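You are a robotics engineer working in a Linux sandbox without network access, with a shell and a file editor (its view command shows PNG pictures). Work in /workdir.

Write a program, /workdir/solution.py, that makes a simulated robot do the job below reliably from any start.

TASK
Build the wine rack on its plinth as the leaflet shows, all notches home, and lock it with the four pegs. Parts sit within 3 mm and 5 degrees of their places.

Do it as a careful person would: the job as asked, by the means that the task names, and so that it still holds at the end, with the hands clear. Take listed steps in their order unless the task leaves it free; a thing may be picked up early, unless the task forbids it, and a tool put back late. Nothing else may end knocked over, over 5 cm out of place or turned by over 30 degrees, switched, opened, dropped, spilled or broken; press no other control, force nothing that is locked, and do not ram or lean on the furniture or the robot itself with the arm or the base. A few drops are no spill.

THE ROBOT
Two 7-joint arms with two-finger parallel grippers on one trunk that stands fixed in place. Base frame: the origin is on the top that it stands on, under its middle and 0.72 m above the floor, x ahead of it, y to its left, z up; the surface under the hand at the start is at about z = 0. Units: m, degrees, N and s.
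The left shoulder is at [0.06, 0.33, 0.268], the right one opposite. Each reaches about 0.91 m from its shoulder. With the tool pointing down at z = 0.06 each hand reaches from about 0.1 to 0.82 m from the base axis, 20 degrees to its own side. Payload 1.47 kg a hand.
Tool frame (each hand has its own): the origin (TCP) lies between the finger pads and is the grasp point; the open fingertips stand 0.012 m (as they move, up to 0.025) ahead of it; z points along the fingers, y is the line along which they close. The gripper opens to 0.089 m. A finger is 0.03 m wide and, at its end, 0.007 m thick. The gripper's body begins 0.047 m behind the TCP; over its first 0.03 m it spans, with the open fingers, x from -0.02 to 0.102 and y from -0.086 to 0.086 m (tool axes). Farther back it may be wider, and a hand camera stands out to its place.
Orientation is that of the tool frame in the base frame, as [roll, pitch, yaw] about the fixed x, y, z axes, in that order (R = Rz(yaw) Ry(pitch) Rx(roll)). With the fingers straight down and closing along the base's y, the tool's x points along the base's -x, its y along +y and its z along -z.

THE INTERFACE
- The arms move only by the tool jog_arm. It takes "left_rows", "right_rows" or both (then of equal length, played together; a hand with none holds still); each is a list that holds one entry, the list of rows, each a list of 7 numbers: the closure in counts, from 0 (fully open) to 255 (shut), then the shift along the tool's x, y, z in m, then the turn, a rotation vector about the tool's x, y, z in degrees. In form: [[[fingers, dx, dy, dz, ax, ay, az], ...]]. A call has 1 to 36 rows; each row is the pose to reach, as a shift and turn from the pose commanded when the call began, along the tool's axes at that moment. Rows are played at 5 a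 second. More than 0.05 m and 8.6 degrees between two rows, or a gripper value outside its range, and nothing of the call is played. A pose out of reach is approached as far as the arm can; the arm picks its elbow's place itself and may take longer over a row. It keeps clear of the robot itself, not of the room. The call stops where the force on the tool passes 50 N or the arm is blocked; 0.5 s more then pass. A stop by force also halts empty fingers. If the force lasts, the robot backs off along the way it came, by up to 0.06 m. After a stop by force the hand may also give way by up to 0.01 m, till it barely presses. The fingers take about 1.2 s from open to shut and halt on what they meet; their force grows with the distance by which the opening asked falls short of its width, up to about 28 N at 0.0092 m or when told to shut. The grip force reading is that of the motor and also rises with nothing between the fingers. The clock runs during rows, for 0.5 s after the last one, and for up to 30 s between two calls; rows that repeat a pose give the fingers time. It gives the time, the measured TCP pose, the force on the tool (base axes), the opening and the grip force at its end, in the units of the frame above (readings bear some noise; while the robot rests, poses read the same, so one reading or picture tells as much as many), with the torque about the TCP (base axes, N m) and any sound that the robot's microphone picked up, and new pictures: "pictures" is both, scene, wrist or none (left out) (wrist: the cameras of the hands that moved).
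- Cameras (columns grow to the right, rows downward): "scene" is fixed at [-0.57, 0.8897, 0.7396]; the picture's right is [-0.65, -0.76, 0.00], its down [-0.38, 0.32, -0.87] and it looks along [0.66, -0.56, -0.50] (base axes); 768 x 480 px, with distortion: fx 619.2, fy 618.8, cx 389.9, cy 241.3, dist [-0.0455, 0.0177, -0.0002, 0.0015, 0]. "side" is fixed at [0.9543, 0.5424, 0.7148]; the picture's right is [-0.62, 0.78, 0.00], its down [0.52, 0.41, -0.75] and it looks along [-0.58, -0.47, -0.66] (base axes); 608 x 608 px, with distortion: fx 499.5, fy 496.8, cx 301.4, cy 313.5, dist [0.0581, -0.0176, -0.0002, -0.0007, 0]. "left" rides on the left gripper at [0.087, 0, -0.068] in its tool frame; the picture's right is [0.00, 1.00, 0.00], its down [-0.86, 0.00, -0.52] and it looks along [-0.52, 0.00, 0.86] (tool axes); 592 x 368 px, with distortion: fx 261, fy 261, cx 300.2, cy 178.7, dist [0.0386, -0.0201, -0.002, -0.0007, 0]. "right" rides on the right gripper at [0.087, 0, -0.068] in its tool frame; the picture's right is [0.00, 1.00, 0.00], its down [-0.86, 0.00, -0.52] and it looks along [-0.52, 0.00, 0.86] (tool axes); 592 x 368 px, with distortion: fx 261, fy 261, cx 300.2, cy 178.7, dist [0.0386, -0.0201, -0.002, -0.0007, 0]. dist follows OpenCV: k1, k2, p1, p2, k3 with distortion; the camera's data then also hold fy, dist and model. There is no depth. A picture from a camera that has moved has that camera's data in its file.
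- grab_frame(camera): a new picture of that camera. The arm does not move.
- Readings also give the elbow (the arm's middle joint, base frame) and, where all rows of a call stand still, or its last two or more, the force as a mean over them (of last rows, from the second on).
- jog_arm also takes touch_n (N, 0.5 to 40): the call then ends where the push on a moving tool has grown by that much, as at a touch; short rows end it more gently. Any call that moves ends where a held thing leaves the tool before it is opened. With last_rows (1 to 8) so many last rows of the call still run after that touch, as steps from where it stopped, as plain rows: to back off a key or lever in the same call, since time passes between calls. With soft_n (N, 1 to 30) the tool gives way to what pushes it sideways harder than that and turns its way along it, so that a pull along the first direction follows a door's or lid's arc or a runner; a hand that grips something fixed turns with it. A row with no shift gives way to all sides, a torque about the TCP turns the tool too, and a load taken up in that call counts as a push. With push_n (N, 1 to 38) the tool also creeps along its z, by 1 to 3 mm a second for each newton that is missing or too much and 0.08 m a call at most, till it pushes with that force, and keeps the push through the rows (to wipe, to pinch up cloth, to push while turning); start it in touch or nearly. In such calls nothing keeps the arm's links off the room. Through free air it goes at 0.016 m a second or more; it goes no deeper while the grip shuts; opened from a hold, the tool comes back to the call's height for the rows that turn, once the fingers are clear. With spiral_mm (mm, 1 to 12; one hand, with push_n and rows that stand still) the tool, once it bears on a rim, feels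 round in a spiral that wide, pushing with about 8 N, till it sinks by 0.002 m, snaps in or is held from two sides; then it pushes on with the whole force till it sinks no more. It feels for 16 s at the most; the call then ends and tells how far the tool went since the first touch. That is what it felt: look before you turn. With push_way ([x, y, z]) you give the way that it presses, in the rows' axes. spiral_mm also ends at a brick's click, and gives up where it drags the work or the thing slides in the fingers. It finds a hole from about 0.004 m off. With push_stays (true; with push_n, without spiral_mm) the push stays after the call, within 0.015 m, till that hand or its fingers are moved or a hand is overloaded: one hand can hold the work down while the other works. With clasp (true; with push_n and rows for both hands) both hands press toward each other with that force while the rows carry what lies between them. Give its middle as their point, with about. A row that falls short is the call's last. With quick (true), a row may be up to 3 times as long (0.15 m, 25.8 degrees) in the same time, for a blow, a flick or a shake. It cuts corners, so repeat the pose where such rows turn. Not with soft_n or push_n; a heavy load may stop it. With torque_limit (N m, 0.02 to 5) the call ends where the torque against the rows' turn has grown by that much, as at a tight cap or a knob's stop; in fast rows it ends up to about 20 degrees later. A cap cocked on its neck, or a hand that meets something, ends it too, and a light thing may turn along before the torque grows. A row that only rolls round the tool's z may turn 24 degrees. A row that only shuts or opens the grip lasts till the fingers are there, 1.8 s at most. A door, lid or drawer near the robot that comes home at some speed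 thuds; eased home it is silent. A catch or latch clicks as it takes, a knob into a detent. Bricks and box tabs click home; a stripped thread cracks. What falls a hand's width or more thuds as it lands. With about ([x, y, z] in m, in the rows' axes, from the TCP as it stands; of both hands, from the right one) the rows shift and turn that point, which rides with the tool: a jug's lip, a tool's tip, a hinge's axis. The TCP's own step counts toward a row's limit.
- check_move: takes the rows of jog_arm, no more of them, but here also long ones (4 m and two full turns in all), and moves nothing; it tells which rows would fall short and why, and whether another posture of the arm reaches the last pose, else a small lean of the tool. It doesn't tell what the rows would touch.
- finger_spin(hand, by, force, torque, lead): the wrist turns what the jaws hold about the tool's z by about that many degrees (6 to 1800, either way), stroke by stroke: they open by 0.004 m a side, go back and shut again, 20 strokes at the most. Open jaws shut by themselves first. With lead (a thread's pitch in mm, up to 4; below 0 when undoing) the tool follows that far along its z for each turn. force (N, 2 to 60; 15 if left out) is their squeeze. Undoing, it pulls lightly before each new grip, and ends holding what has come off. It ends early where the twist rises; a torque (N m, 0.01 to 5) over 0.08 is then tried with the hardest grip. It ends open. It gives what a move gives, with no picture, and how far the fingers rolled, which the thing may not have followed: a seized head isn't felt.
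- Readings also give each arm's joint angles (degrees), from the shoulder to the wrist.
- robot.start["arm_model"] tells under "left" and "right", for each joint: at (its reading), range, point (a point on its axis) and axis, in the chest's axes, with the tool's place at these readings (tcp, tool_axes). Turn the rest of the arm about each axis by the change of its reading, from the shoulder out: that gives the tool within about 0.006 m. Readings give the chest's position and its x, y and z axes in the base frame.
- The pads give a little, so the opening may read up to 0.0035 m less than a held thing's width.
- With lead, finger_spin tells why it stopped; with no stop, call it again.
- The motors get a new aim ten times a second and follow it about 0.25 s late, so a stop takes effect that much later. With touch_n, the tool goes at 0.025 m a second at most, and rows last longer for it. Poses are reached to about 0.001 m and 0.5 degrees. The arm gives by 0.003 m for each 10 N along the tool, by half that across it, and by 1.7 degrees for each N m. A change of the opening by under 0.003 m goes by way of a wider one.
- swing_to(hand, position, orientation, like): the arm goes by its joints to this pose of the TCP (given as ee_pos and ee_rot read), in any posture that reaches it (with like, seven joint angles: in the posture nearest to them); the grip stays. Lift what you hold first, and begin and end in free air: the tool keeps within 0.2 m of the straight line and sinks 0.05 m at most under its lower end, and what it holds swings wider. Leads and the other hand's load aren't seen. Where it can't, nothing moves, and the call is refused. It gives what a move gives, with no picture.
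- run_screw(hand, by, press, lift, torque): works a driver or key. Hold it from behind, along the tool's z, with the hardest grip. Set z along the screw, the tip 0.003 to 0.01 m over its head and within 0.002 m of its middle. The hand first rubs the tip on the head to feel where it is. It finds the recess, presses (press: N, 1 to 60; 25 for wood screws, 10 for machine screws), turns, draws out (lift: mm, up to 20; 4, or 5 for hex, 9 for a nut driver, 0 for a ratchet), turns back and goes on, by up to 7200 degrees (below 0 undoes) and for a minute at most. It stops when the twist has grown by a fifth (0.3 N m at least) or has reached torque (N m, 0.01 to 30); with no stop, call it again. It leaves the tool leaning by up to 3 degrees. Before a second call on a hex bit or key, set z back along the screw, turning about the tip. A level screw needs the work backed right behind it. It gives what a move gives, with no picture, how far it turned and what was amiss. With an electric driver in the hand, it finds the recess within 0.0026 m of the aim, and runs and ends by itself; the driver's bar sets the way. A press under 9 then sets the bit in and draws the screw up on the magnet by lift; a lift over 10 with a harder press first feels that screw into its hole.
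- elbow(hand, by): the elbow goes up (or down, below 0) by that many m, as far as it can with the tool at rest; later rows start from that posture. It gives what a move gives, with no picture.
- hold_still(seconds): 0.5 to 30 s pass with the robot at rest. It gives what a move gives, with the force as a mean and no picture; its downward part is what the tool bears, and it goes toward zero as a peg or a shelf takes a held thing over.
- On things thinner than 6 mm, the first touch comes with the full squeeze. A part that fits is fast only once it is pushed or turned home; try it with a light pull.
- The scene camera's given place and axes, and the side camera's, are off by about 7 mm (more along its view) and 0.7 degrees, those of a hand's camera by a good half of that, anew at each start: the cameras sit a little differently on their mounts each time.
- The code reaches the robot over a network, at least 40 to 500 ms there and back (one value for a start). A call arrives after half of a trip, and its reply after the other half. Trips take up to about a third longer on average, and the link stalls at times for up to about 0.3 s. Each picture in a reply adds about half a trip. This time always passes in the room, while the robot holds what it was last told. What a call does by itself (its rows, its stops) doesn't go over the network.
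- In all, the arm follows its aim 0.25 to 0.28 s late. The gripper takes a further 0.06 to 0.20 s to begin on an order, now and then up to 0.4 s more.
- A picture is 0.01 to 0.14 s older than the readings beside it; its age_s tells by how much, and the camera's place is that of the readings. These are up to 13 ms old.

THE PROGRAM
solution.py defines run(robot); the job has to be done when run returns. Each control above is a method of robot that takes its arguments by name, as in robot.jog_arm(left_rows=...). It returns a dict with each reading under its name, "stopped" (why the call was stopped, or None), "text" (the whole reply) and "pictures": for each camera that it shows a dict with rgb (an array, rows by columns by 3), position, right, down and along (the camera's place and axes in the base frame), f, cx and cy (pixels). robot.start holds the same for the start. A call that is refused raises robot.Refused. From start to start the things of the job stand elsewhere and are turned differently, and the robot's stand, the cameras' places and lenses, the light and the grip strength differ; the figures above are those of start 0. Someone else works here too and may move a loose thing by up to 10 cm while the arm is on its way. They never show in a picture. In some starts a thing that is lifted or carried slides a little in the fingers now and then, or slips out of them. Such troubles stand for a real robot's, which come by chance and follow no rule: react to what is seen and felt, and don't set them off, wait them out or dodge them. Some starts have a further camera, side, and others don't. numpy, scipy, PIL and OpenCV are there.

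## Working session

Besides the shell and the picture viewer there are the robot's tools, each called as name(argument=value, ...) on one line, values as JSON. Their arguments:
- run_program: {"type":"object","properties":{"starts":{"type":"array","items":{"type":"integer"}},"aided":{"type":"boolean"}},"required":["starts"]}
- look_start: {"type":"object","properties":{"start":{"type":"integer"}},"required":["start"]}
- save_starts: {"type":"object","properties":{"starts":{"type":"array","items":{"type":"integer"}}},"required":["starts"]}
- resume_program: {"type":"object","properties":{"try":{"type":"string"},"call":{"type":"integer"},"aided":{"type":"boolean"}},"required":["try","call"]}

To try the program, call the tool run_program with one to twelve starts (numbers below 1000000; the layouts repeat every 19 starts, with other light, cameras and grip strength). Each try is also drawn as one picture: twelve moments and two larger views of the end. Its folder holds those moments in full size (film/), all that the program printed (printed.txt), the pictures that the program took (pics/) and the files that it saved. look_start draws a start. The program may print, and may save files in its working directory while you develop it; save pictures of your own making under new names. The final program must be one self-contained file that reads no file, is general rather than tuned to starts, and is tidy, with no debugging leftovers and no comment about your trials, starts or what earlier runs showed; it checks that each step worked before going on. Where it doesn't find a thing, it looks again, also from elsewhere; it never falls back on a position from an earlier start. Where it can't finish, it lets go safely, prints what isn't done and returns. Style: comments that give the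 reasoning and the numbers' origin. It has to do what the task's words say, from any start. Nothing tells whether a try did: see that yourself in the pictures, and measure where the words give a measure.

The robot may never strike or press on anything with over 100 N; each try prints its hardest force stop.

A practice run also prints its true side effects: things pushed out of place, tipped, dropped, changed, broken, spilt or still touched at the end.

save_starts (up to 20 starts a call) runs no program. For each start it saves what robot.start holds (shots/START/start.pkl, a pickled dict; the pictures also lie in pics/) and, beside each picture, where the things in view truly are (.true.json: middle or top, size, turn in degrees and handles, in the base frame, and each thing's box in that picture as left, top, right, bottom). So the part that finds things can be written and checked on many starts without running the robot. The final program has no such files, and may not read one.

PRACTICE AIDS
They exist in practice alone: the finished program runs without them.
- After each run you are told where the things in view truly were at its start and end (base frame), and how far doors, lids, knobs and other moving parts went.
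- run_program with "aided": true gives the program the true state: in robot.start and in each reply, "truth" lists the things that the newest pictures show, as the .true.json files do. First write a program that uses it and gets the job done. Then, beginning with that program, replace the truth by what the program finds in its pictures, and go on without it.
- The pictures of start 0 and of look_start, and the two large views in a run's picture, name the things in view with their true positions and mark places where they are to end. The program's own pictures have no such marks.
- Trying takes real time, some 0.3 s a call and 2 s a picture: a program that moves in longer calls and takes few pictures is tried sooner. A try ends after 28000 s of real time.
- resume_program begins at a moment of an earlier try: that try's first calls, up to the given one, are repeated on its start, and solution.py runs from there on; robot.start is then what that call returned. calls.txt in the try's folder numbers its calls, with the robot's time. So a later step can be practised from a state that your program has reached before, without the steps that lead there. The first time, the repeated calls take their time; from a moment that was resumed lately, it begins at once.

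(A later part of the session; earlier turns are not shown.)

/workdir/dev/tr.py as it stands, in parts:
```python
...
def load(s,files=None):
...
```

run_program(starts=[21,22,23,24,25,26,27,28,29,30,31,32])

```text
start 21: the program crashed; ended at 17 s after 10 calls; force stops 0; side effects: none; picture: runs/021_start21/film.png
truly, at the start (base frame, m): rack plinth middle [0.488, -0.18, 0.011], turned -155.0 degrees; notched runner middle [0.096, -0.549, 0.015], turned 62.0 degrees; notched runner middle [0.153, -0.331, 0.015], turned 100.0 degrees; scalloped rail middle [0.224, 0.24, 0.028], turned -90.0 degrees; scalloped rail middle [0.266, 0.24, 0.028], turned -90.0 degrees; side panel middle [0.469, -0.387, 0.059], turned 0.0 degrees; side panel middle [0.469, -0.439, 0.059], turned 0.0 degrees; scalloped rail middle [0.308, 0.24, 0.028], turned -90.0 degrees; scalloped rail middle [0.35, 0.24, 0.028], turned -90.0 degrees; side panel middle [0.469, -0.491, 0.059], turned 0.0 degrees; side panel middle [0.469, -0.543, 0.059], turned 0.0 degrees; scalloped rail middle [0.392, 0.24, 0.028], turned -90.0 degrees; scalloped rail middle [0.434, 0.24, 0.028], turned -90.0 degrees; dark top bar middle [0.3, -0.465, 0.023], turned -90.0 degrees; dark top bar middle [0.384, -0.663, 0.017], turned -157.0 degrees; locking peg middle [0.157, 0.086, 0.007], turned -17.0 degrees
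truly, at the end (base frame, m): rack plinth middle [0.488, -0.18, 0.011], turned -155.0 degrees; notched runner middle [0.096, -0.549, 0.015], turned 62.0 degrees; notched runner middle [0.153, -0.331, 0.015], turned 100.0 degrees; scalloped rail middle [0.224, 0.24, 0.028], turned -90.0 degrees; scalloped rail middle [0.266, 0.24, 0.028], turned -90.0 degrees; side panel middle [0.469, -0.387, 0.059], turned 0.0 degrees; side panel middle [0.469, -0.439, 0.059], turned 0.0 degrees; scalloped rail middle [0.308, 0.24, 0.028], turned -90.0 degrees; scalloped rail middle [0.35, 0.24, 0.028], turned -90.0 degrees; side panel middle [0.469, -0.491, 0.059], turned 0.0 degrees; side panel middle [0.469, -0.543, 0.059], turned 0.0 degrees; scalloped rail middle [0.392, 0.24, 0.028], turned -90.0 degrees; scalloped rail middle [0.434, 0.24, 0.028], turned -90.0 degrees; dark top bar middle [0.3, -0.465, 0.023], turned -90.0 degrees; dark top bar middle [0.384, -0.663, 0.017], turned -157.0 degrees; locking peg middle [0.157, 0.086, 0.007], turned -17.0 degrees
Traceback (most recent call last):
  File "solution.py", line 2492, in run
    w=begin(robot,RESUME)
  File "solution.py", line 2484, in begin
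    else: w.survey()
          ~~~~~~~~^^
  File "solution.py", line 1562, in survey
    self.scan(number)
    ~~~~~~~~~^^^^^^^^
  File "solution.py", line 1489, in scan
    self.look_at(spot, 0.44, (60, -60, 150)[(i + number) % (3 if number else 2)])
    ~~~~~~~~~~~~^^^^^^^^^^^^^^^^^^^^^^^^^^^^^^^^^^^^^^^^^^^^^^^^^^^^^^^^^^^^^^^^^
  File "solution.py", line 1428, in look_at
    for q, eye in itertools.islice(self.viewpoints(hand, point[None], sights, skip), 3):
                  ~~~~~~~~~~~~~~~~^^^^^^^^^^^^^^^^^^^^^^^^^^^^^^^^^^^^^^^^^^^^^^^^^^^^^
  File "solution.py", line 1406, in viewpoints
    mount, middle = self.cameras[hand].mount, np.mean(points, 0)
                    ^^^^^^^^^^^^^^^^^^^^^^^^
  File "solution.py", line 849, in mount
    first = self.given[0]
            ~~~~~~~~~~^^^
IndexError: list index out of range

start 22: the program ran to its end; ended at 1106 s after 665 calls; force stops 0; side effects: none; picture: runs/021_start22/film.png
truly, at the start (base frame, m): rack plinth middle [0.468, 0.179, 0.011], turned -164.0 degrees; notched runner middle [0.122, -0.039, 0.015], turned 97.0 degrees; notched runner middle [0.358, -0.383, 0.015], turned 47.0 degrees; scalloped rail middle [0.224, 0.54, 0.028], turned -90.0 degrees; scalloped rail middle [0.266, 0.54, 0.028], turned -90.0 degrees; side panel middle [0.469, -0.087, 0.059], turned 0.0 degrees; side panel middle [0.469, -0.139, 0.059], turned 0.0 degrees; scalloped rail middle [0.308, 0.54, 0.028], turned -90.0 degrees; scalloped rail middle [0.124, 0.605, 0.022], turned -82.0 degrees; side panel middle [0.469, -0.191, 0.059], turned 0.0 degrees; side panel middle [0.469, -0.243, 0.059], turned 0.0 degrees; scalloped rail middle [0.392, 0.54, 0.028], turned -90.0 degrees; scalloped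 rail middle [0.434, 0.54, 0.028], turned -90.0 degrees; dark top bar middle [0.3, -0.165, 0.023], turned -90.0 degrees; dark top bar middle [0.342, -0.165, 0.023], turned -90.0 degrees; locking peg middle [0.344, -0.014, 0.007], turned -6.0 degrees
truly, at the end (base frame, m): rack plinth middle [0.468, 0.179, 0.011], turned -164.0 degrees; notched runner middle [0.611, 0.22, 0.028], turned 106.0 degrees; notched runner middle [0.326, 0.139, 0.028], turned -74.0 degrees; scalloped rail middle [0.451, 0.243, 0.26], turned -164.0 degrees; scalloped rail middle [0.451, 0.242, 0.152], turned 16.0 degrees; side panel middle [0.611, 0.222, 0.206], turned 106.0 degrees; side panel middle [0.327, 0.138, 0.206], turned -74.0 degrees; scalloped rail middle [0.451, 0.242, 0.044], turned -164.0 degrees; scalloped rail middle [0.487, 0.118, 0.26], turned 16.0 degrees; side panel middle [0.611, 0.221, 0.098], turned 106.0 degrees; side panel middle [0.327, 0.139, 0.098], turned 106.0 degrees; scalloped rail middle [0.487, 0.117, 0.044], turned -164.0 degrees; scalloped rail middle [0.487, 0.117, 0.152], turned -164.0 degrees; dark top bar middle [0.611, 0.222, 0.278], turned 106.0 degrees; dark top bar middle [0.327, 0.139, 0.278], turned -74.0 degrees; locking peg middle [0.309, 0.201, 0.282], turned -53.0 degrees
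The rack is built and pegged.
18 1106.1 104

start 23: the program ran to its end; ended at 1420 s after 750 calls; force stops 0; side effects: none; picture: runs/021_start23/film.png
truly, at the start (base frame, m): rack plinth middle [0.464, -0.048, 0.011], turned -28.0 degrees; notched runner middle [0.475, -0.527, 0.015], turned 163.0 degrees; notched runner middle [0.094, -0.243, 0.015], turned -168.0 degrees; scalloped rail middle [0.204, 0.284, 0.029], turned -95.0 degrees; scalloped rail middle [0.266, 0.34, 0.028], turned -90.0 degrees; side panel middle [0.469, -0.287, 0.059], turned 0.0 degrees; side panel middle [0.469, -0.339, 0.059], turned 0.0 degrees; scalloped rail middle [0.308, 0.34, 0.028], turned -90.0 degrees; scalloped rail middle [0.35, 0.34, 0.028], turned -90.0 degrees; side panel middle [0.469, -0.391, 0.059], turned 0.0 degrees; side panel middle [0.469, -0.443, 0.059], turned 0.0 degrees; scalloped rail middle [0.392, 0.34, 0.028], turned -90.0 degrees; scalloped rail middle [0.434, 0.34, 0.028], turned -90.0 degrees; dark top bar middle [0.3, -0.365, 0.023], turned -90.0 degrees; dark top bar middle [0.196, -0.496, 0.017], turned -30.0 degrees; locking peg middle [0.479, 0.172, 0.007], turned -22.0 degrees
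truly, at the end (base frame, m): rack plinth middle [0.464, -0.048, 0.011], turned -28.0 degrees; notched runner middle [0.594, -0.117, 0.028], turned -118.0 degrees; notched runner middle [0.333, 0.022, 0.028], turned -118.0 degrees; scalloped rail middle [0.495, 0.009, 0.26], turned -28.0 degrees; scalloped rail middle [0.434, -0.105, 0.152], turned -28.0 degrees; side panel middle [0.334, 0.022, 0.098], turned 62.0 degrees; side panel middle [0.595, -0.118, 0.206], turned 62.0 degrees; scalloped rail middle [0.434, -0.106, 0.26], turned -28.0 degrees; scalloped rail middle [0.495, 0.009, 0.152], turned -28.0 degrees; side panel middle [0.595, -0.117, 0.098], turned 62.0 degrees; side panel middle [0.334, 0.022, 0.206], turned 62.0 degrees; scalloped rail middle [0.434, -0.105, 0.044], turned -28.0 degrees; scalloped rail middle [0.495, 0.01, 0.044], turned -28.0 degrees; dark top bar middle [0.335, 0.022, 0.278], turned 62.0 degrees; dark top bar middle [0.595, -0.118, 0.278], turned -118.0 degrees; locking peg middle [0.625, -0.061, 0.282], turned -13.0 degrees
Setback: the fingers did not get to the runner at (0.095, -0.243, 0.015): out of reach
Setback: the fingers did not get to the runner at (0.091, -0.244, 0.015): out of reach
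Setback: the rail at (0.204, 0.283, 0.028) is caught on something
The rack is built and pegged.
18 1420.3 165

start 24: the program ran to its end; ended at 1140 s after 687 calls; force stops 0; side effects: none; picture: runs/021_start24/film.png
truly, at the start (base frame, m): rack plinth middle [0.363, 0.14, 0.011], turned -90.0 degrees; notched runner middle [0.566, -0.305, 0.015], turned -177.0 degrees; notched runner middle [0.258, -0.165, 0.021], turned -90.0 degrees; scalloped rail middle [0.224, 0.54, 0.028], turned -90.0 degrees; scalloped rail middle [0.266, 0.54, 0.028], turned -90.0 degrees; side panel middle [0.469, -0.087, 0.059], turned 0.0 degrees; side panel middle [0.469, -0.139, 0.059], turned 0.0 degrees; scalloped rail middle [0.308, 0.54, 0.028], turned -90.0 degrees; scalloped rail middle [0.35, 0.54, 0.028], turned -90.0 degrees; side panel middle [0.469, -0.191, 0.059], turned 0.0 degrees; side panel middle [0.469, -0.243, 0.059], turned 0.0 degrees; scalloped rail middle [0.392, 0.54, 0.028], turned -90.0 degrees; scalloped rail middle [0.434, 0.54, 0.028], turned -90.0 degrees; dark top bar middle [0.3, -0.165, 0.023], turned -90.0 degrees; dark top bar middle [0.123, -0.085, 0.017], turned 96.0 degrees; locking peg middle [0.015, 0.443, 0.007], turned 50.0 degrees
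truly, at the end (base frame, m): rack plinth middle [0.363, 0.14, 0.011], turned -90.0 degrees; notched runner middle [0.364, 0.288, 0.028], turned 180.0 degrees; notched runner middle [0.362, -0.008, 0.028], turned 180.0 degrees; scalloped rail middle [0.429, 0.139, 0.26], turned -91.0 degrees; scalloped rail middle [0.299, 0.141, 0.26], turned 89.0 degrees; side panel middle [0.362, -0.009, 0.206], turned 179.0 degrees; side panel middle [0.365, 0.288, 0.206], turned -1.0 degrees; scalloped rail middle [0.429, 0.139, 0.152], turned -90.0 degrees; scalloped rail middle [0.299, 0.14, 0.152], turned 90.0 degrees; side panel middle [0.365, 0.288, 0.098], turned -1.0 degrees; side panel middle [0.362, -0.008, 0.098], turned 179.0 degrees; scalloped rail middle [0.298, 0.14, 0.044], turned -90.0 degrees; scalloped rail middle [0.429, 0.139, 0.044], turned 90.0 degrees; dark top bar middle [0.365, 0.288, 0.278], turned 180.0 degrees; dark top bar middle [0.362, -0.008, 0.278], turned -1.0 degrees; locking peg middle [0.428, -0.009, 0.282], turned -24.0 degrees
Setback: the peg does not go in
Setback: no free way for the left arm
The rack is built and pegged.
18 1140.0 127

start 25: the program ran to its end; ended at 1001 s after 630 calls; force stops 0; side effects: none; picture: runs/021_start25/film.png
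truly, at the start (base frame, m): rack plinth middle [0.536, 0.134, 0.011], turned -175.0 degrees; notched runner middle [0.867, 0.416, 0.018], turned -36.0 degrees; notched runner middle [0.717, 0.607, 0.015], turned 6.0 degrees; scalloped rail middle [0.776, -0.24, 0.028], turned 90.0 degrees; scalloped rail middle [0.734, -0.24, 0.028], turned 90.0 degrees; side panel middle [0.531, 0.387, 0.059], turned 180.0 degrees; side panel middle [0.531, 0.439, 0.059], turned 180.0 degrees; scalloped rail middle [0.692, -0.24, 0.028], turned 90.0 degrees; scalloped rail middle [0.65, -0.24, 0.028], turned 90.0 degrees; side panel middle [0.531, 0.491, 0.059], turned 180.0 degrees; side panel middle [0.531, 0.543, 0.059], turned 180.0 degrees; scalloped rail middle [0.608, -0.24, 0.028], turned 90.0 degrees; scalloped rail middle [0.566, -0.24, 0.028], turned 90.0 degrees; dark top bar middle [0.7, 0.465, 0.023], turned 90.0 degrees; dark top bar middle [0.528, 0.316, 0.017], turned 8.0 degrees; locking peg middle [0.754, 0.267, 0.007], turned -163.0 degrees
truly, at the end (base frame, m): rack plinth middle [0.536, 0.134, 0.011], turned -175.0 degrees; notched runner middle [0.388, 0.121, 0.028], turned -85.0 degrees; notched runner middle [0.683, 0.146, 0.028], turned -85.0 degrees; scalloped rail middle [0.529, 0.2, 0.26], turned 5.0 degrees; scalloped rail middle [0.54, 0.07, 0.152], turned 5.0 degrees; side panel middle [0.388, 0.122, 0.098], turned -85.0 degrees; side panel middle [0.682, 0.147, 0.206], turned 95.0 degrees; scalloped rail middle [0.529, 0.199, 0.152], turned -175.0 degrees; scalloped rail middle [0.54, 0.07, 0.26], turned 5.0 degrees; side panel middle [0.387, 0.123, 0.206], turned -85.0 degrees; side panel middle [0.683, 0.147, 0.098], turned 95.0 degrees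; scalloped rail middle [0.541, 0.069, 0.044], turned 5.0 degrees; scalloped rail middle [0.53, 0.199, 0.044], turned -175.0 degrees; dark top bar middle [0.387, 0.123, 0.278], turned -85.0 degrees; dark top bar middle [0.682, 0.147, 0.278], turned 95.0 degrees; locking peg middle [0.381, 0.188, 0.282], turned -70.0 degrees
The rack is built and pegged.
18 1001.4 103

start 26: the program ran to its end; ended at 1013 s after 589 calls; force stops 0; side effects: none; picture: runs/021_start26/film.png
truly, at the start (base frame, m): rack plinth middle [0.51, 0.142, 0.011], turned 92.0 degrees; notched runner middle [0.73, 0.455, 0.02], turned -177.0 degrees; notched runner middle [0.824, 0.255, 0.015], turned 121.0 degrees; scalloped rail middle [0.676, -0.24, 0.028], turned 90.0 degrees; scalloped rail middle [0.634, -0.24, 0.028], turned 90.0 degrees; side panel middle [0.431, 0.387, 0.059], turned 180.0 degrees; side panel middle [0.431, 0.439, 0.059], turned 180.0 degrees; scalloped rail middle [0.592, -0.24, 0.028], turned 90.0 degrees; scalloped rail middle [0.55, -0.24, 0.028], turned 90.0 degrees; side panel middle [0.431, 0.491, 0.059], turned 180.0 degrees; side panel middle [0.431, 0.543, 0.059], turned 180.0 degrees; scalloped rail middle [0.508, -0.24, 0.028], turned 90.0 degrees; scalloped rail middle [0.466, -0.24, 0.028], turned 90.0 degrees; dark top bar middle [0.6, 0.465, 0.023], turned 90.0 degrees; dark top bar middle [0.649, 0.633, 0.017], turned 177.0 degrees; locking peg middle [0.802, -0.203, 0.007], turned -134.0 degrees
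truly, at the end (base frame, m): rack plinth middle [0.51, 0.142, 0.011], turned 92.0 degrees; notched runner middle [0.515, -0.007, 0.028], turned -178.0 degrees; notched runner middle [0.504, 0.289, 0.028], turned 2.0 degrees; scalloped rail middle [0.573, 0.143, 0.152], turned -88.0 degrees; scalloped rail middle [0.573, 0.142, 0.26], turned -88.0 degrees; side panel middle [0.514, -0.007, 0.098], turned -178.0 degrees; side panel middle [0.503, 0.288, 0.206], turned -178.0 degrees; scalloped rail middle [0.443, 0.138, 0.26], turned 92.0 degrees; scalloped rail middle [0.443, 0.138, 0.152], turned 92.0 degrees; side panel middle [0.513, -0.007, 0.206], turned -178.0 degrees; side panel middle [0.503, 0.289, 0.098], turned -178.0 degrees; scalloped rail middle [0.444, 0.139, 0.044], turned 92.0 degrees; scalloped rail middle [0.574, 0.144, 0.044], turned 92.0 degrees; dark top bar middle [0.504, 0.289, 0.278], turned 2.0 degrees; dark top bar middle [0.513, -0.007, 0.278], turned -178.0 degrees; locking peg middle [0.578, -0.006, 0.282], turned -138.0 degrees
The rack is built and pegged.
18 1012.9 81

start 27: the program ran to its end; ended at 1049 s after 624 calls; force stops 0; side effects: none; picture: runs/021_start27/film.png
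truly, at the start (base frame, m): rack plinth middle [0.544, 0.135, 0.011], turned 92.0 degrees; notched runner middle [0.842, 0.315, 0.015], turned 101.0 degrees; notched runner middle [0.741, 0.463, 0.015], turned 80.0 degrees; scalloped rail middle [0.814, -0.218, 0.022], turned 53.0 degrees; scalloped rail middle [0.634, -0.24, 0.028], turned 90.0 degrees; side panel middle [0.431, 0.387, 0.059], turned 180.0 degrees; side panel middle [0.431, 0.439, 0.059], turned 180.0 degrees; scalloped rail middle [0.592, -0.24, 0.028], turned 90.0 degrees; scalloped rail middle [0.55, -0.24, 0.028], turned 90.0 degrees; side panel middle [0.431, 0.491, 0.059], turned 180.0 degrees; side panel middle [0.431, 0.543, 0.059], turned 180.0 degrees; scalloped rail middle [0.508, -0.24, 0.028], turned 90.0 degrees; scalloped rail middle [0.466, -0.24, 0.028], turned 90.0 degrees; dark top bar middle [0.6, 0.465, 0.023], turned 90.0 degrees; dark top bar middle [0.376, 0.676, 0.017], turned 160.0 degrees; locking peg middle [0.787, 0.102, 0.007], turned -17.0 degrees
truly, at the end (base frame, m): rack plinth middle [0.544, 0.135, 0.011], turned 92.0 degrees; notched runner middle [0.54, 0.283, 0.028], turned 2.0 degrees; notched runner middle [0.55, -0.013, 0.028], turned -178.0 degrees; scalloped rail middle [0.609, 0.136, 0.26], turned 92.0 degrees; scalloped rail middle [0.479, 0.132, 0.152], turned 92.0 degrees; side panel middle [0.549, -0.014, 0.098], turned -178.0 degrees; side panel middle [0.549, -0.014, 0.206], turned -178.0 degrees; scalloped rail middle [0.479, 0.131, 0.26], turned 92.0 degrees; scalloped rail middle [0.609, 0.136, 0.152], turned -88.0 degrees; side panel middle [0.54, 0.282, 0.206], turned -178.0 degrees; side panel middle [0.54, 0.282, 0.098], turned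 -178.0 degrees; scalloped rail middle [0.48, 0.132, 0.044], turned -88.0 degrees; scalloped rail middle [0.61, 0.137, 0.044], turned 92.0 degrees; dark top bar middle [0.539, 0.281, 0.278], turned -178.0 degrees; dark top bar middle [0.549, -0.014, 0.278], turned 2.0 degrees; locking peg middle [0.474, 0.279, 0.282], turned -137.0 degrees
The rack is built and pegged.
18 1048.7 98

start 28: the program ran to its end; ended at 1033 s after 619 calls; force stops 0; side effects: none; picture: runs/021_start28/film.png
truly, at the start (base frame, m): rack plinth middle [0.321, 0.161, 0.011], turned -95.0 degrees; notched runner middle [0.642, 0.527, 0.02], turned -90.0 degrees; notched runner middle [0.577, 0.171, 0.015], turned 11.0 degrees; scalloped rail middle [0.676, -0.24, 0.028], turned 90.0 degrees; scalloped rail middle [0.819, -0.152, 0.022], turned 112.0 degrees; side panel middle [0.431, 0.387, 0.059], turned 180.0 degrees; side panel middle [0.431, 0.439, 0.059], turned 180.0 degrees; scalloped rail middle [0.592, -0.24, 0.028], turned 90.0 degrees; scalloped rail middle [0.55, -0.24, 0.028], turned 90.0 degrees; side panel middle [0.431, 0.491, 0.059], turned 180.0 degrees; side panel middle [0.431, 0.543, 0.059], turned 180.0 degrees; scalloped rail middle [0.413, -0.303, 0.022], turned -89.0 degrees; scalloped rail middle [0.466, -0.24, 0.028], turned 90.0 degrees; dark top bar middle [0.817, 0.308, 0.017], turned -77.0 degrees; dark top bar middle [0.557, 0.531, 0.022], turned 92.0 degrees; locking peg middle [0.659, 0.296, 0.007], turned -22.0 degrees
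truly, at the end (base frame, m): rack plinth middle [0.321, 0.161, 0.011], turned -95.0 degrees; notched runner middle [0.307, 0.014, 0.028], turned 175.0 degrees; notched runner middle [0.335, 0.308, 0.028], turned 175.0 degrees; scalloped rail middle [0.386, 0.155, 0.152], turned 85.0 degrees; scalloped rail middle [0.386, 0.154, 0.26], turned 84.0 degrees; side panel middle [0.336, 0.308, 0.206], turned 175.0 degrees; side panel middle [0.335, 0.308, 0.098], turned 175.0 degrees; scalloped rail middle [0.257, 0.167, 0.044], turned 85.0 degrees; scalloped rail middle [0.257, 0.166, 0.152], turned 85.0 degrees; side panel middle [0.307, 0.013, 0.206], turned -5.0 degrees; side panel middle [0.308, 0.013, 0.098], turned 175.0 degrees; scalloped rail middle [0.257, 0.166, 0.26], turned -96.0 degrees; scalloped rail middle [0.386, 0.155, 0.044], turned 85.0 degrees; dark top bar middle [0.336, 0.308, 0.278], turned -5.0 degrees; dark top bar middle [0.307, 0.013, 0.278], turned -5.0 degrees; locking peg middle [0.4, 0.302, 0.282], turned -50.0 degrees
The rack is built and pegged.
18 1032.6 112

start 29: the program crashed; ended at 19 s after 10 calls; force stops 0; side effects: none; picture: runs/021_start29/film.png
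truly, at the start (base frame, m): rack plinth middle [0.534, -0.142, 0.011], turned 177.0 degrees; notched runner middle [0.171, -0.263, 0.015], turned -1.0 degrees; notched runner middle [0.258, -0.465, 0.021], turned -90.0 degrees; scalloped rail middle [0.224, 0.24, 0.028], turned -90.0 degrees; scalloped rail middle [0.266, 0.24, 0.028], turned -90.0 degrees; side panel middle [0.469, -0.387, 0.059], turned 0.0 degrees; side panel middle [0.469, -0.439, 0.059], turned 0.0 degrees; scalloped rail middle [0.308, 0.24, 0.028], turned -90.0 degrees; scalloped rail middle [0.35, 0.24, 0.028], turned -90.0 degrees; side panel middle [0.469, -0.491, 0.059], turned 0.0 degrees; side panel middle [0.469, -0.543, 0.059], turned 0.0 degrees; scalloped rail middle [0.392, 0.24, 0.028], turned -90.0 degrees; scalloped rail middle [0.434, 0.24, 0.028], turned -90.0 degrees; dark top bar middle [0.3, -0.465, 0.023], turned -90.0 degrees; dark top bar middle [0.342, -0.465, 0.023], turned -90.0 degrees; locking peg middle [0.153, 0.208, 0.007], turned -34.0 degrees
truly, at the end (base frame, m): rack plinth middle [0.534, -0.142, 0.011], turned 177.0 degrees; notched runner middle [0.171, -0.263, 0.015], turned -1.0 degrees; notched runner middle [0.258, -0.465, 0.021], turned -90.0 degrees; scalloped rail middle [0.224, 0.24, 0.028], turned -90.0 degrees; scalloped rail middle [0.266, 0.24, 0.028], turned -90.0 degrees; side panel middle [0.469, -0.387, 0.059], turned 0.0 degrees; side panel middle [0.469, -0.439, 0.059], turned 0.0 degrees; scalloped rail middle [0.308, 0.24, 0.028], turned -90.0 degrees; scalloped rail middle [0.35, 0.24, 0.028], turned -90.0 degrees; side panel middle [0.469, -0.491, 0.059], turned 0.0 degrees; side panel middle [0.469, -0.543, 0.059], turned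 0.0 degrees; scalloped rail middle [0.392, 0.24, 0.028], turned -90.0 degrees; scalloped rail middle [0.434, 0.24, 0.028], turned -90.0 degrees; dark top bar middle [0.3, -0.465, 0.023], turned -90.0 degrees; dark top bar middle [0.342, -0.465, 0.023], turned -90.0 degrees; locking peg middle [0.153, 0.208, 0.007], turned -34.0 degrees
Traceback (most recent call last):
  File "solution.py", line 2492, in run
    w=begin(robot,RESUME)
  File "solution.py", line 2484, in begin
    else: w.survey()
          ~~~~~~~~^^
  File "solution.py", line 1562, in survey
    self.scan(number)
    ~~~~~~~~~^^^^^^^^
  File "solution.py", line 1489, in scan
    self.look_at(spot, 0.44, (60, -60, 150)[(i + number) % (3 if number else 2)])
    ~~~~~~~~~~~~^^^^^^^^^^^^^^^^^^^^^^^^^^^^^^^^^^^^^^^^^^^^^^^^^^^^^^^^^^^^^^^^^
  File "solution.py", line 1428, in look_at
    for q, eye in itertools.islice(self.viewpoints(hand, point[None], sights, skip), 3):
                  ~~~~~~~~~~~~~~~~^^^^^^^^^^^^^^^^^^^^^^^^^^^^^^^^^^^^^^^^^^^^^^^^^^^^^
  File "solution.py", line 1406, in viewpoints
    mount, middle = self.cameras[hand].mount, np.mean(points, 0)
                    ^^^^^^^^^^^^^^^^^^^^^^^^
  File "solution.py", line 849, in mount
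    first = self.given[0]
            ~~~~~~~~~~^^^
IndexError: list index out of range

start 30: the program ran to its end; ended at 1202 s after 641 calls; force stops 0; side effects: none; picture: runs/021_start30/film.png
truly, at the start (base frame, m): rack plinth middle [0.427, 0.157, 0.011], turned 6.0 degrees; notched runner middle [0.684, 0.465, 0.021], turned 90.0 degrees; notched runner middle [0.642, 0.465, 0.021], turned 90.0 degrees; scalloped rail middle [0.676, -0.24, 0.028], turned 90.0 degrees; scalloped rail middle [0.634, -0.24, 0.028], turned 90.0 degrees; side panel middle [0.431, 0.387, 0.059], turned 180.0 degrees; side panel middle [0.431, 0.439, 0.059], turned 180.0 degrees; scalloped rail middle [0.854, -0.196, 0.022], turned -84.0 degrees; scalloped rail middle [0.55, -0.24, 0.028], turned 90.0 degrees; side panel middle [0.431, 0.491, 0.059], turned 180.0 degrees; side panel middle [0.431, 0.543, 0.059], turned 180.0 degrees; scalloped rail middle [0.413, -0.303, 0.022], turned 96.0 degrees; scalloped rail middle [0.466, -0.24, 0.028], turned 90.0 degrees; dark top bar middle [0.776, 0.265, 0.017], turned 84.0 degrees; dark top bar middle [0.422, 0.645, 0.017], turned 138.0 degrees; locking peg middle [0.715, 0.122, 0.007], turned 17.0 degrees
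truly, at the end (base frame, m): rack plinth middle [0.427, 0.157, 0.011], turned 6.0 degrees; notched runner middle [0.574, 0.173, 0.028], turned 96.0 degrees; notched runner middle [0.28, 0.142, 0.028], turned 96.0 degrees; scalloped rail middle [0.434, 0.093, 0.044], turned -174.0 degrees; scalloped rail middle [0.42, 0.222, 0.152], turned 6.0 degrees; side panel middle [0.28, 0.142, 0.098], turned 96.0 degrees; side panel middle [0.28, 0.142, 0.206], turned 96.0 degrees; scalloped rail middle [0.42, 0.223, 0.26], turned -174.0 degrees; scalloped rail middle [0.434, 0.093, 0.152], turned 6.0 degrees; side panel middle [0.574, 0.173, 0.206], turned 96.0 degrees; side panel middle [0.574, 0.173, 0.098], turned -84.0 degrees; scalloped rail middle [0.434, 0.093, 0.26], turned -174.0 degrees; scalloped rail middle [0.42, 0.222, 0.044], turned 6.0 degrees; dark top bar middle [0.574, 0.173, 0.278], turned -84.0 degrees; dark top bar middle [0.28, 0.143, 0.278], turned 96.0 degrees; locking peg middle [0.287, 0.078, 0.282], turned -72.0 degrees
The rack is built and pegged.
18 1202.3 97

start 31: the program ran to its end; ended at 1029 s after 637 calls; force stops 0; side effects: none; picture: runs/021_start31/film.png
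truly, at the start (base frame, m): rack plinth middle [0.542, 0.134, 0.011], turned 88.0 degrees; notched runner middle [0.684, 0.465, 0.021], turned 90.0 degrees; notched runner middle [0.539, 0.622, 0.015], turned 24.0 degrees; scalloped rail middle [0.676, -0.24, 0.028], turned 90.0 degrees; scalloped rail middle [0.634, -0.24, 0.028], turned 90.0 degrees; side panel middle [0.431, 0.387, 0.059], turned 180.0 degrees; side panel middle [0.431, 0.439, 0.059], turned 180.0 degrees; scalloped rail middle [0.807, -0.045, 0.022], turned -84.0 degrees; scalloped rail middle [0.55, -0.24, 0.028], turned 90.0 degrees; side panel middle [0.431, 0.491, 0.059], turned 180.0 degrees; side panel middle [0.431, 0.543, 0.059], turned 180.0 degrees; scalloped rail middle [0.508, -0.24, 0.028], turned 90.0 degrees; scalloped rail middle [0.466, -0.24, 0.028], turned 90.0 degrees; dark top bar middle [0.6, 0.465, 0.023], turned 90.0 degrees; dark top bar middle [0.774, 0.488, 0.017], turned -76.0 degrees; locking peg middle [0.708, 0.166, 0.025], turned 73.0 degrees
truly, at the end (base frame, m): rack plinth middle [0.542, 0.134, 0.011], turned 88.0 degrees; notched runner middle [0.547, 0.282, 0.028], turned 178.0 degrees; notched runner middle [0.536, -0.014, 0.028], turned -2.0 degrees; scalloped rail middle [0.606, 0.131, 0.152], turned -92.0 degrees; scalloped rail middle [0.475, 0.136, 0.26], turned 88.0 degrees; side panel middle [0.535, -0.015, 0.206], turned 178.0 degrees; side panel middle [0.546, 0.281, 0.098], turned 178.0 degrees; scalloped rail middle [0.605, 0.131, 0.26], turned -92.0 degrees; scalloped rail middle [0.476, 0.136, 0.152], turned 88.0 degrees; side panel middle [0.546, 0.281, 0.206], turned 178.0 degrees; side panel middle [0.536, -0.014, 0.098], turned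 178.0 degrees; scalloped rail middle [0.476, 0.136, 0.044], turned 88.0 degrees; scalloped rail middle [0.606, 0.131, 0.044], turned -92.0 degrees; dark top bar middle [0.545, 0.282, 0.278], turned -2.0 degrees; dark top bar middle [0.535, -0.014, 0.278], turned -2.0 degrees; locking peg middle [0.481, 0.283, 0.282], turned 74.0 degrees
Setback: the side panel at (0.431, 0.386, 0.194) slipped out of the left hand
The rack is built and pegged.
18 1028.9 107

start 32: the program ran to its end; ended at 1074 s after 600 calls; force stops 0; side effects: none; picture: runs/021_start32/film.png
truly, at the start (base frame, m): rack plinth middle [0.399, 0.134, 0.011], turned -89.0 degrees; notched runner middle [0.216, -0.165, 0.021], turned -90.0 degrees; notched runner middle [0.127, -0.154, 0.015], turned 118.0 degrees; scalloped rail middle [0.224, 0.54, 0.028], turned -90.0 degrees; scalloped rail middle [0.068, 0.603, 0.022], turned -102.0 degrees; side panel middle [0.469, -0.087, 0.059], turned 0.0 degrees; side panel middle [0.469, -0.139, 0.059], turned 0.0 degrees; scalloped rail middle [0.308, 0.54, 0.028], turned -90.0 degrees; scalloped rail middle [0.35, 0.54, 0.028], turned -90.0 degrees; side panel middle [0.469, -0.191, 0.059], turned 0.0 degrees; side panel middle [0.469, -0.243, 0.059], turned 0.0 degrees; scalloped rail middle [0.392, 0.54, 0.028], turned -90.0 degrees; scalloped rail middle [0.485, 0.513, 0.022], turned 93.0 degrees; dark top bar middle [0.3, -0.165, 0.023], turned -90.0 degrees; dark top bar middle [0.355, -0.337, 0.017], turned 179.0 degrees; locking peg middle [0.11, -0.02, 0.007], turned 121.0 degrees
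truly, at the end (base frame, m): rack plinth middle [0.399, 0.134, 0.011], turned -89.0 degrees; notched runner middle [0.397, 0.281, 0.028], turned 1.0 degrees; notched runner middle [0.401, -0.014, 0.028], turned -179.0 degrees; scalloped rail middle [0.464, 0.135, 0.26], turned 91.0 degrees; scalloped rail middle [0.334, 0.132, 0.26], turned 91.0 degrees; side panel middle [0.401, -0.015, 0.098], turned -179.0 degrees; side panel middle [0.397, 0.281, 0.206], turned 1.0 degrees; scalloped rail middle [0.464, 0.135, 0.152], turned 91.0 degrees; scalloped rail middle [0.334, 0.132, 0.152], turned 91.0 degrees; side panel middle [0.397, 0.281, 0.098], turned 1.0 degrees; side panel middle [0.402, -0.015, 0.206], turned -179.0 degrees; scalloped rail middle [0.334, 0.132, 0.044], turned -89.0 degrees; scalloped rail middle [0.464, 0.134, 0.044], turned 91.0 degrees; dark top bar middle [0.401, -0.014, 0.278], turned 1.0 degrees; dark top bar middle [0.397, 0.282, 0.278], turned -179.0 degrees; locking peg middle [0.336, -0.015, 0.282], turned 46.0 degrees
The rack is built and pegged.
18 1074.1 96
```

View /workdir/runs/021_start22/film.png

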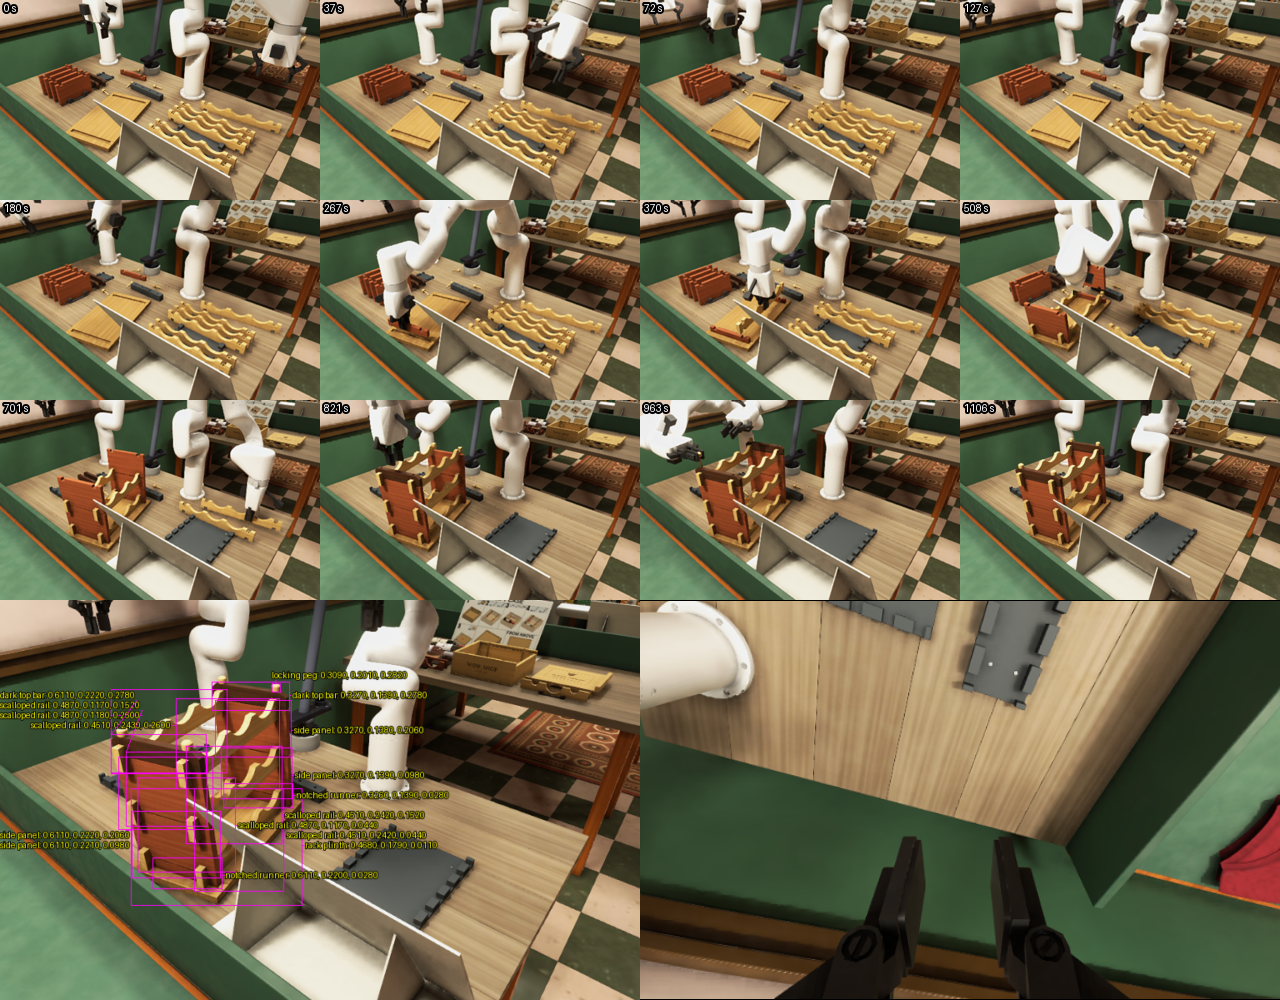

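```bash
cd /workdir; cat runs/021_start21/calls.txt | cut -c1-250; cat runs/021_start29/calls.txt | cut -c1-250; cat dev/tr.py | head -60; python3 - <<'E'
import pickle
for s in (21,29):
    d=pickle.load(open('/workdir/runs/021_start%d/start.pkl'%s,'rb'))
    print({k:d[k] for k in d if 'ee_' in k or 'joint a' in k})
E
```

```text
1 1.4 s jog_arm
2 3.6 s jog_arm
3 5.5 s swing_to
4 5.8 s grab_frame
5 8.9 s swing_to
6 9.3 s grab_frame
7 12.3 s swing_to
8 12.8 s grab_frame
9 16.0 s swing_to
10 16.5 s grab_frame
1 1.8 s jog_arm
2 4.2 s jog_arm
3 6.9 s swing_to
4 7.3 s grab_frame
5 10.6 s swing_to
6 11.1 s grab_frame
7 14.4 s swing_to
8 14.9 s grab_frame
9 18.1 s swing_to
10 18.6 s grab_frame
# dev: truth bodies and logs
import json,glob,pickle,sys,numpy as np
sys.path.insert(0,'/workdir/dev')
import k
from k import *
SH={'dark top bar':BAR,'notched runner':RUNNER,'rack plinth':PLINTH,'scalloped rail':RAIL,'side panel':PANEL}
def things(s):
    seen={}
    for f in glob.glob(f'/workdir/shots/{s%19}/pics/*.true.json'):
        for t in json.load(open(f))['things']: seen[(t['name'],tuple(t['centre']))]=t
    return list(seen.values())
def truth(s):
    tr=things(s); out=[]
    for t in tr:
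        if t['name'] in SH:
            sh=SH[t['name']]; c=t['centre']; out.append(Body(sh,flat(c[0],c[1],c[2]-t['size'][2]/2,t['yaw'])))
    p=np.array([t['centre'] for t in tr if t['name']=='side panel']).mean(0); famB=[t['yaw'] for t in tr if t['name']=='side panel'][0]!=0
    T=flat(p[0],p[1],0,180*famB)@shift(-0.469,0.365,0)
    out+=[Body(BENCH,T@flat(0.336,-0.05,0,-90)),Body(LEAFLET,T@flat(0.526,0.3335,0,-90)),Body(BLOCK,T@flat(0.213,-0.05,0,90)),
      Body(HOLDERS[0],T@flat(0.329,0.34,0,0)),Body(HOLDERS[1],T@flat(0.279,-0.365,0,0)),Body(HOLDERS[2],T@flat(0.469,-0.365,0,90))]
    return out
class Fake:
    Refused=RuntimeError
    def __init__(s,start): s.start=start
def mover(s,cls=None): return (cls or Mover)(Fake(pickle.load(open(f'/workdir/shots/{s%19}/start.pkl','rb'))))
def load(s,files=None):
    m=mover(s); cams={h:Camera() for h in HANDS}; views=[]
    for f in files or [f'/workdir/runs/006_start{s}/log.pkl']:
      for l in pickle.load(open(f,'rb')):
        h,r,p=l[:3]; m.last=r; n=len(m.arm_balls[h][1])
        v=View(p,cams[h],m.tool(h),m.gap(h),np.vstack([m.fixed,m.balls_now(other(h)),m.balls_now(h)[:n-6]])); v.hand=h; v.tag=l[3] if len(l)>3 else ''; v.rgb=p['rgb']; views.append(v)
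    for h in HANDS:
        vs=[v for v in views if v.hand==h]
        if vs: cams[h].learn_table(vs)
    return m,cams,views
def show(v,bodies,sc=2,allb=None,mask=True):
    im=cv2.resize(v.rgb[...,::-1] if hasattr(v,'rgb') else (v.smooth>>8).astype(np.uint8)[...,::-1],None,fx=sc,fy=sc,interpolation=cv2.INTER_CUBIC)
    if mask:
        cs=cv2.findContours(cv2.resize(v.clear,None,fx=sc,fy=sc,interpolation=0),cv2.RETR_LIST,cv2.CHAIN_APPROX_NONE)[0]; cv2.drawContours(im,cs,-1,(255,100,0),1)
    for b in bodies:
        o=Outline(v,b,allb or bodies)
        if len(o.marks)<1: continue
        o.measure(3); w,sure=o.wanted(np.zeros(12),0.7)
        for p,s_ in zip(v.project(o.marks[:,:3],b.pose)[0],sure):
            cv2.circle(im,tuple(int(x) for x in ((p+0.5)*sc-0.5)*16),12 if sc<3 else 20,(0,255,0) if s_>0.5 else (255,0,255),-1,cv2.LINE_AA,4)
    return im
def sheet(ims,cols,out='/workdir/v/a.png'):
    h=max(i.shape[0] for i in ims); w=max(i.shape[1] for i in ims)
    ims=[cv2.copyMakeBorder(i,0,h-i.shape[0],0,w-i.shape[1],0) for i in ims]
    while len(ims)%cols: ims.append(ims[0]*0)
    cv2.imwrite(out,np.vstack([np.hstack(ims[k:k+cols]) for k in range(0,len(ims),cols)]))
def desc(T):
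    e=Rotation.from_matrix(T[:3,:3]).as_euler('xyz',degrees=True); return '(%.1f %.1f %.1f | %.2f %.2f %.2f)'%(*T[:3,3]*1000,*e)
def orth(v,T,ur,vr,s=4,grid=10,gain=1.0,gam=1.0):
    U,V=np.meshgrid(np.arange(ur[0],ur[1],1/s),np.arange(vr[1],vr[0],-1/s))
    q=v.project(np.stack([U,V,0*U],-1)/1000,T)[0].astype(np.float32)
    im=cv2.remap((v.rgb if hasattr(v,'rgb') else (v.smooth>>8).astype(np.uint8))[...,::-1].copy(),q[...,0],q[...,1],cv2.INTER_CUBIC)
    im=np.clip(255*(im/255.*gain)**gam,0,255).astype(np.uint8); ov=im.copy()
    for a in range(int(np.ceil(ur[0]/grid))*grid,ur[1],grid):
        x=int(round((a-ur[0])*s));cv2.line(ov,(x,0),(x,9999),(255,255,0),1);cv2.putText(im,str(a),(x+2,10),0,0.35,(255,255,255),1)
{'left_ee_pos': [0.3412, 0.1921, 0.3365], 'left_ee_rot': [180.0, 0.0, -180.0], 'left_joint angles': [65.5, -37.8, -27.5, 127.9, -16.5, 86.8, -135.9], 'right_ee_pos': [0.6654, -0.3302, 0.2164], 'right_ee_rot': [180.0, 0.0, -180.0], 'right_joint angles': [-37.7, 38.2, 54.2, 81.0, -31.1, 76.4, -162.2]}
{'left_ee_pos': [0.4648, 0.1869, 0.2909], 'left_ee_rot': [180.0, 0.0, -180.0], 'left_joint angles': [89.7, -22.2, -60.4, 116.1, -19.8, 76.1, -143.8], 'right_ee_pos': [0.6655, -0.3301, 0.2166], 'right_ee_rot': [-180.0, 0.1, -180.0], 'right_joint angles': [-40.9, 41.7, 60.7, 80.5, -36.3, 78.5, -159.5]}
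```

```bash
cd /workdir && python3 - <<'E'
import pickle,glob,numpy as np
seen={}
for f in glob.glob('/workdir/runs/*/start.pkl')+glob.glob('/workdir/shots/*/start.pkl'):
    s=int(f.split('/')[-2].split('start')[-1]); seen[s]=f
for s in sorted(seen,key=lambda s:(s%19,s)):
    d=pickle.load(open(seen[s],'rb'))
    print(s%19,s,*[(np.round(d[h+'_ee_pos'],2).tolist(),round(d[h+'_ee_rot'][2]),round(d[h+'_joint angles'][2])) for h in('left','right')])
E
```

```text
0 0 ([0.44, 0.47, 0.29], -180, 6) ([0.39, -0.03, 0.31], 180, 4)
0 19 ([0.43, 0.48, 0.26], -180, 34) ([0.5, 0.01, 0.26], 180, 17)
0 38 ([0.41, 0.45, 0.3], -180, 19) ([0.46, -0.0, 0.33], 180, 12)
1 1 ([0.35, 0.17, 0.33], 180, -22) ([0.41, -0.21, 0.25], 180, -29)
1 20 ([0.37, 0.13, 0.32], 180, -18) ([0.39, -0.24, 0.33], 180, -38)
1 39 ([0.43, 0.18, 0.31], -180, -49) ([0.43, -0.18, 0.28], 180, -50)
2 2 ([0.41, 0.21, 0.25], -180, -46) ([0.43, -0.33, 0.25], 180, -60)
2 21 ([0.34, 0.19, 0.34], -180, -28) ([0.67, -0.33, 0.22], -180, 54)
3 3 ([0.35, 0.55, 0.35], -180, 11) ([0.46, 0.02, 0.26], 180, 11)
3 22 ([0.19, 0.71, 0.27], -180, -3) ([0.39, 0.05, 0.34], -180, 4)
4 4 ([0.49, 0.4, 0.25], 180, 39) ([0.43, -0.33, 0.25], -180, -53)
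4 23 ([0.44, 0.44, 0.32], -180, 45) ([0.55, -0.33, 0.22], 180, -88)
5 5 ([0.07, 0.73, 0.29], 180, -2) ([0.39, 0.06, 0.35], 180, 4)
5 24 ([0.4, 0.5, 0.28], -180, 16) ([0.39, 0.05, 0.33], -180, 5)
6 6 ([0.44, 0.15, 0.28], -180, -24) ([0.4, -0.23, 0.32], 180, -44)
6 25 ([0.43, 0.17, 0.24], -180, -55) ([0.39, -0.24, 0.29], 180, -45)
7 7 ([0.38, 0.07, 0.33], 180, -1) ([0.4, -0.23, 0.29], 180, -47)
7 26 ([0.45, 0.12, 0.27], 180, -12) ([0.42, -0.2, 0.28], -180, -49)
8 8 ([0.43, 0.17, 0.27], 180, -23) ([0.47, -0.24, 0.24], -180, -68)
8 27 ([0.38, 0.09, 0.3], -180, -11) ([0.47, -0.26, 0.24], 180, -64)
9 9 ([0.44, 0.14, 0.27], -180, -13) ([0.36, -0.15, 0.31], -180, -25)
9 28 ([0.37, 0.12, 0.33], -180, -16) ([0.43, -0.18, 0.29], -180, -49)
10 10 ([0.47, 0.2, 0.27], 180, -62) ([0.55, -0.33, 0.27], -180, -84)
10 29 ([0.46, 0.19, 0.29], -180, -60) ([0.67, -0.33, 0.22], -180, 61)
11 11 ([0.42, 0.19, 0.26], 180, -16) ([0.35, -0.17, 0.33], 180, -25)
11 30 ([0.38, 0.11, 0.35], -180, -21) ([0.36, -0.15, 0.31], 180, -25)
12 12 ([0.38, 0.11, 0.34], 180, -13) ([0.42, -0.19, 0.25], 180, -40)
12 31 ([0.36, 0.15, 0.34], 180, -15) ([0.46, -0.2, 0.3], -180, -61)
12 1000 ([0.43, 0.18, 0.28], -180, -44) ([0.37, -0.14, 0.34], -180, -21)
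12 1019 ([0.44, 0.14, 0.27], 180, -19) ([0.42, -0.2, 0.29], -180, -38)
13 13 ([0.19, 0.71, 0.31], -180, -3) ([0.46, 0.01, 0.34], -180, 11)
13 32 ([0.38, 0.46, 0.31], 180, 20) ([0.46, 0.0, 0.31], -180, 11)
14 14 ([0.48, 0.1, 0.33], 180, 14) ([0.41, -0.21, 0.26], 180, -50)
15 15 ([0.42, 0.2, 0.27], -180, -16) ([0.42, -0.19, 0.25], -180, -52)
16 16 ([0.38, 0.1, 0.34], 180, -16) ([0.41, -0.22, 0.27], 180, -39)
17 17 ([0.43, 0.16, 0.28], 180, -14) ([0.4, -0.23, 0.3], 180, -45)
18 18 ([0.39, -0.05, 0.29], -180, 6) ([0.38, -0.51, 0.31], -180, 28)
```

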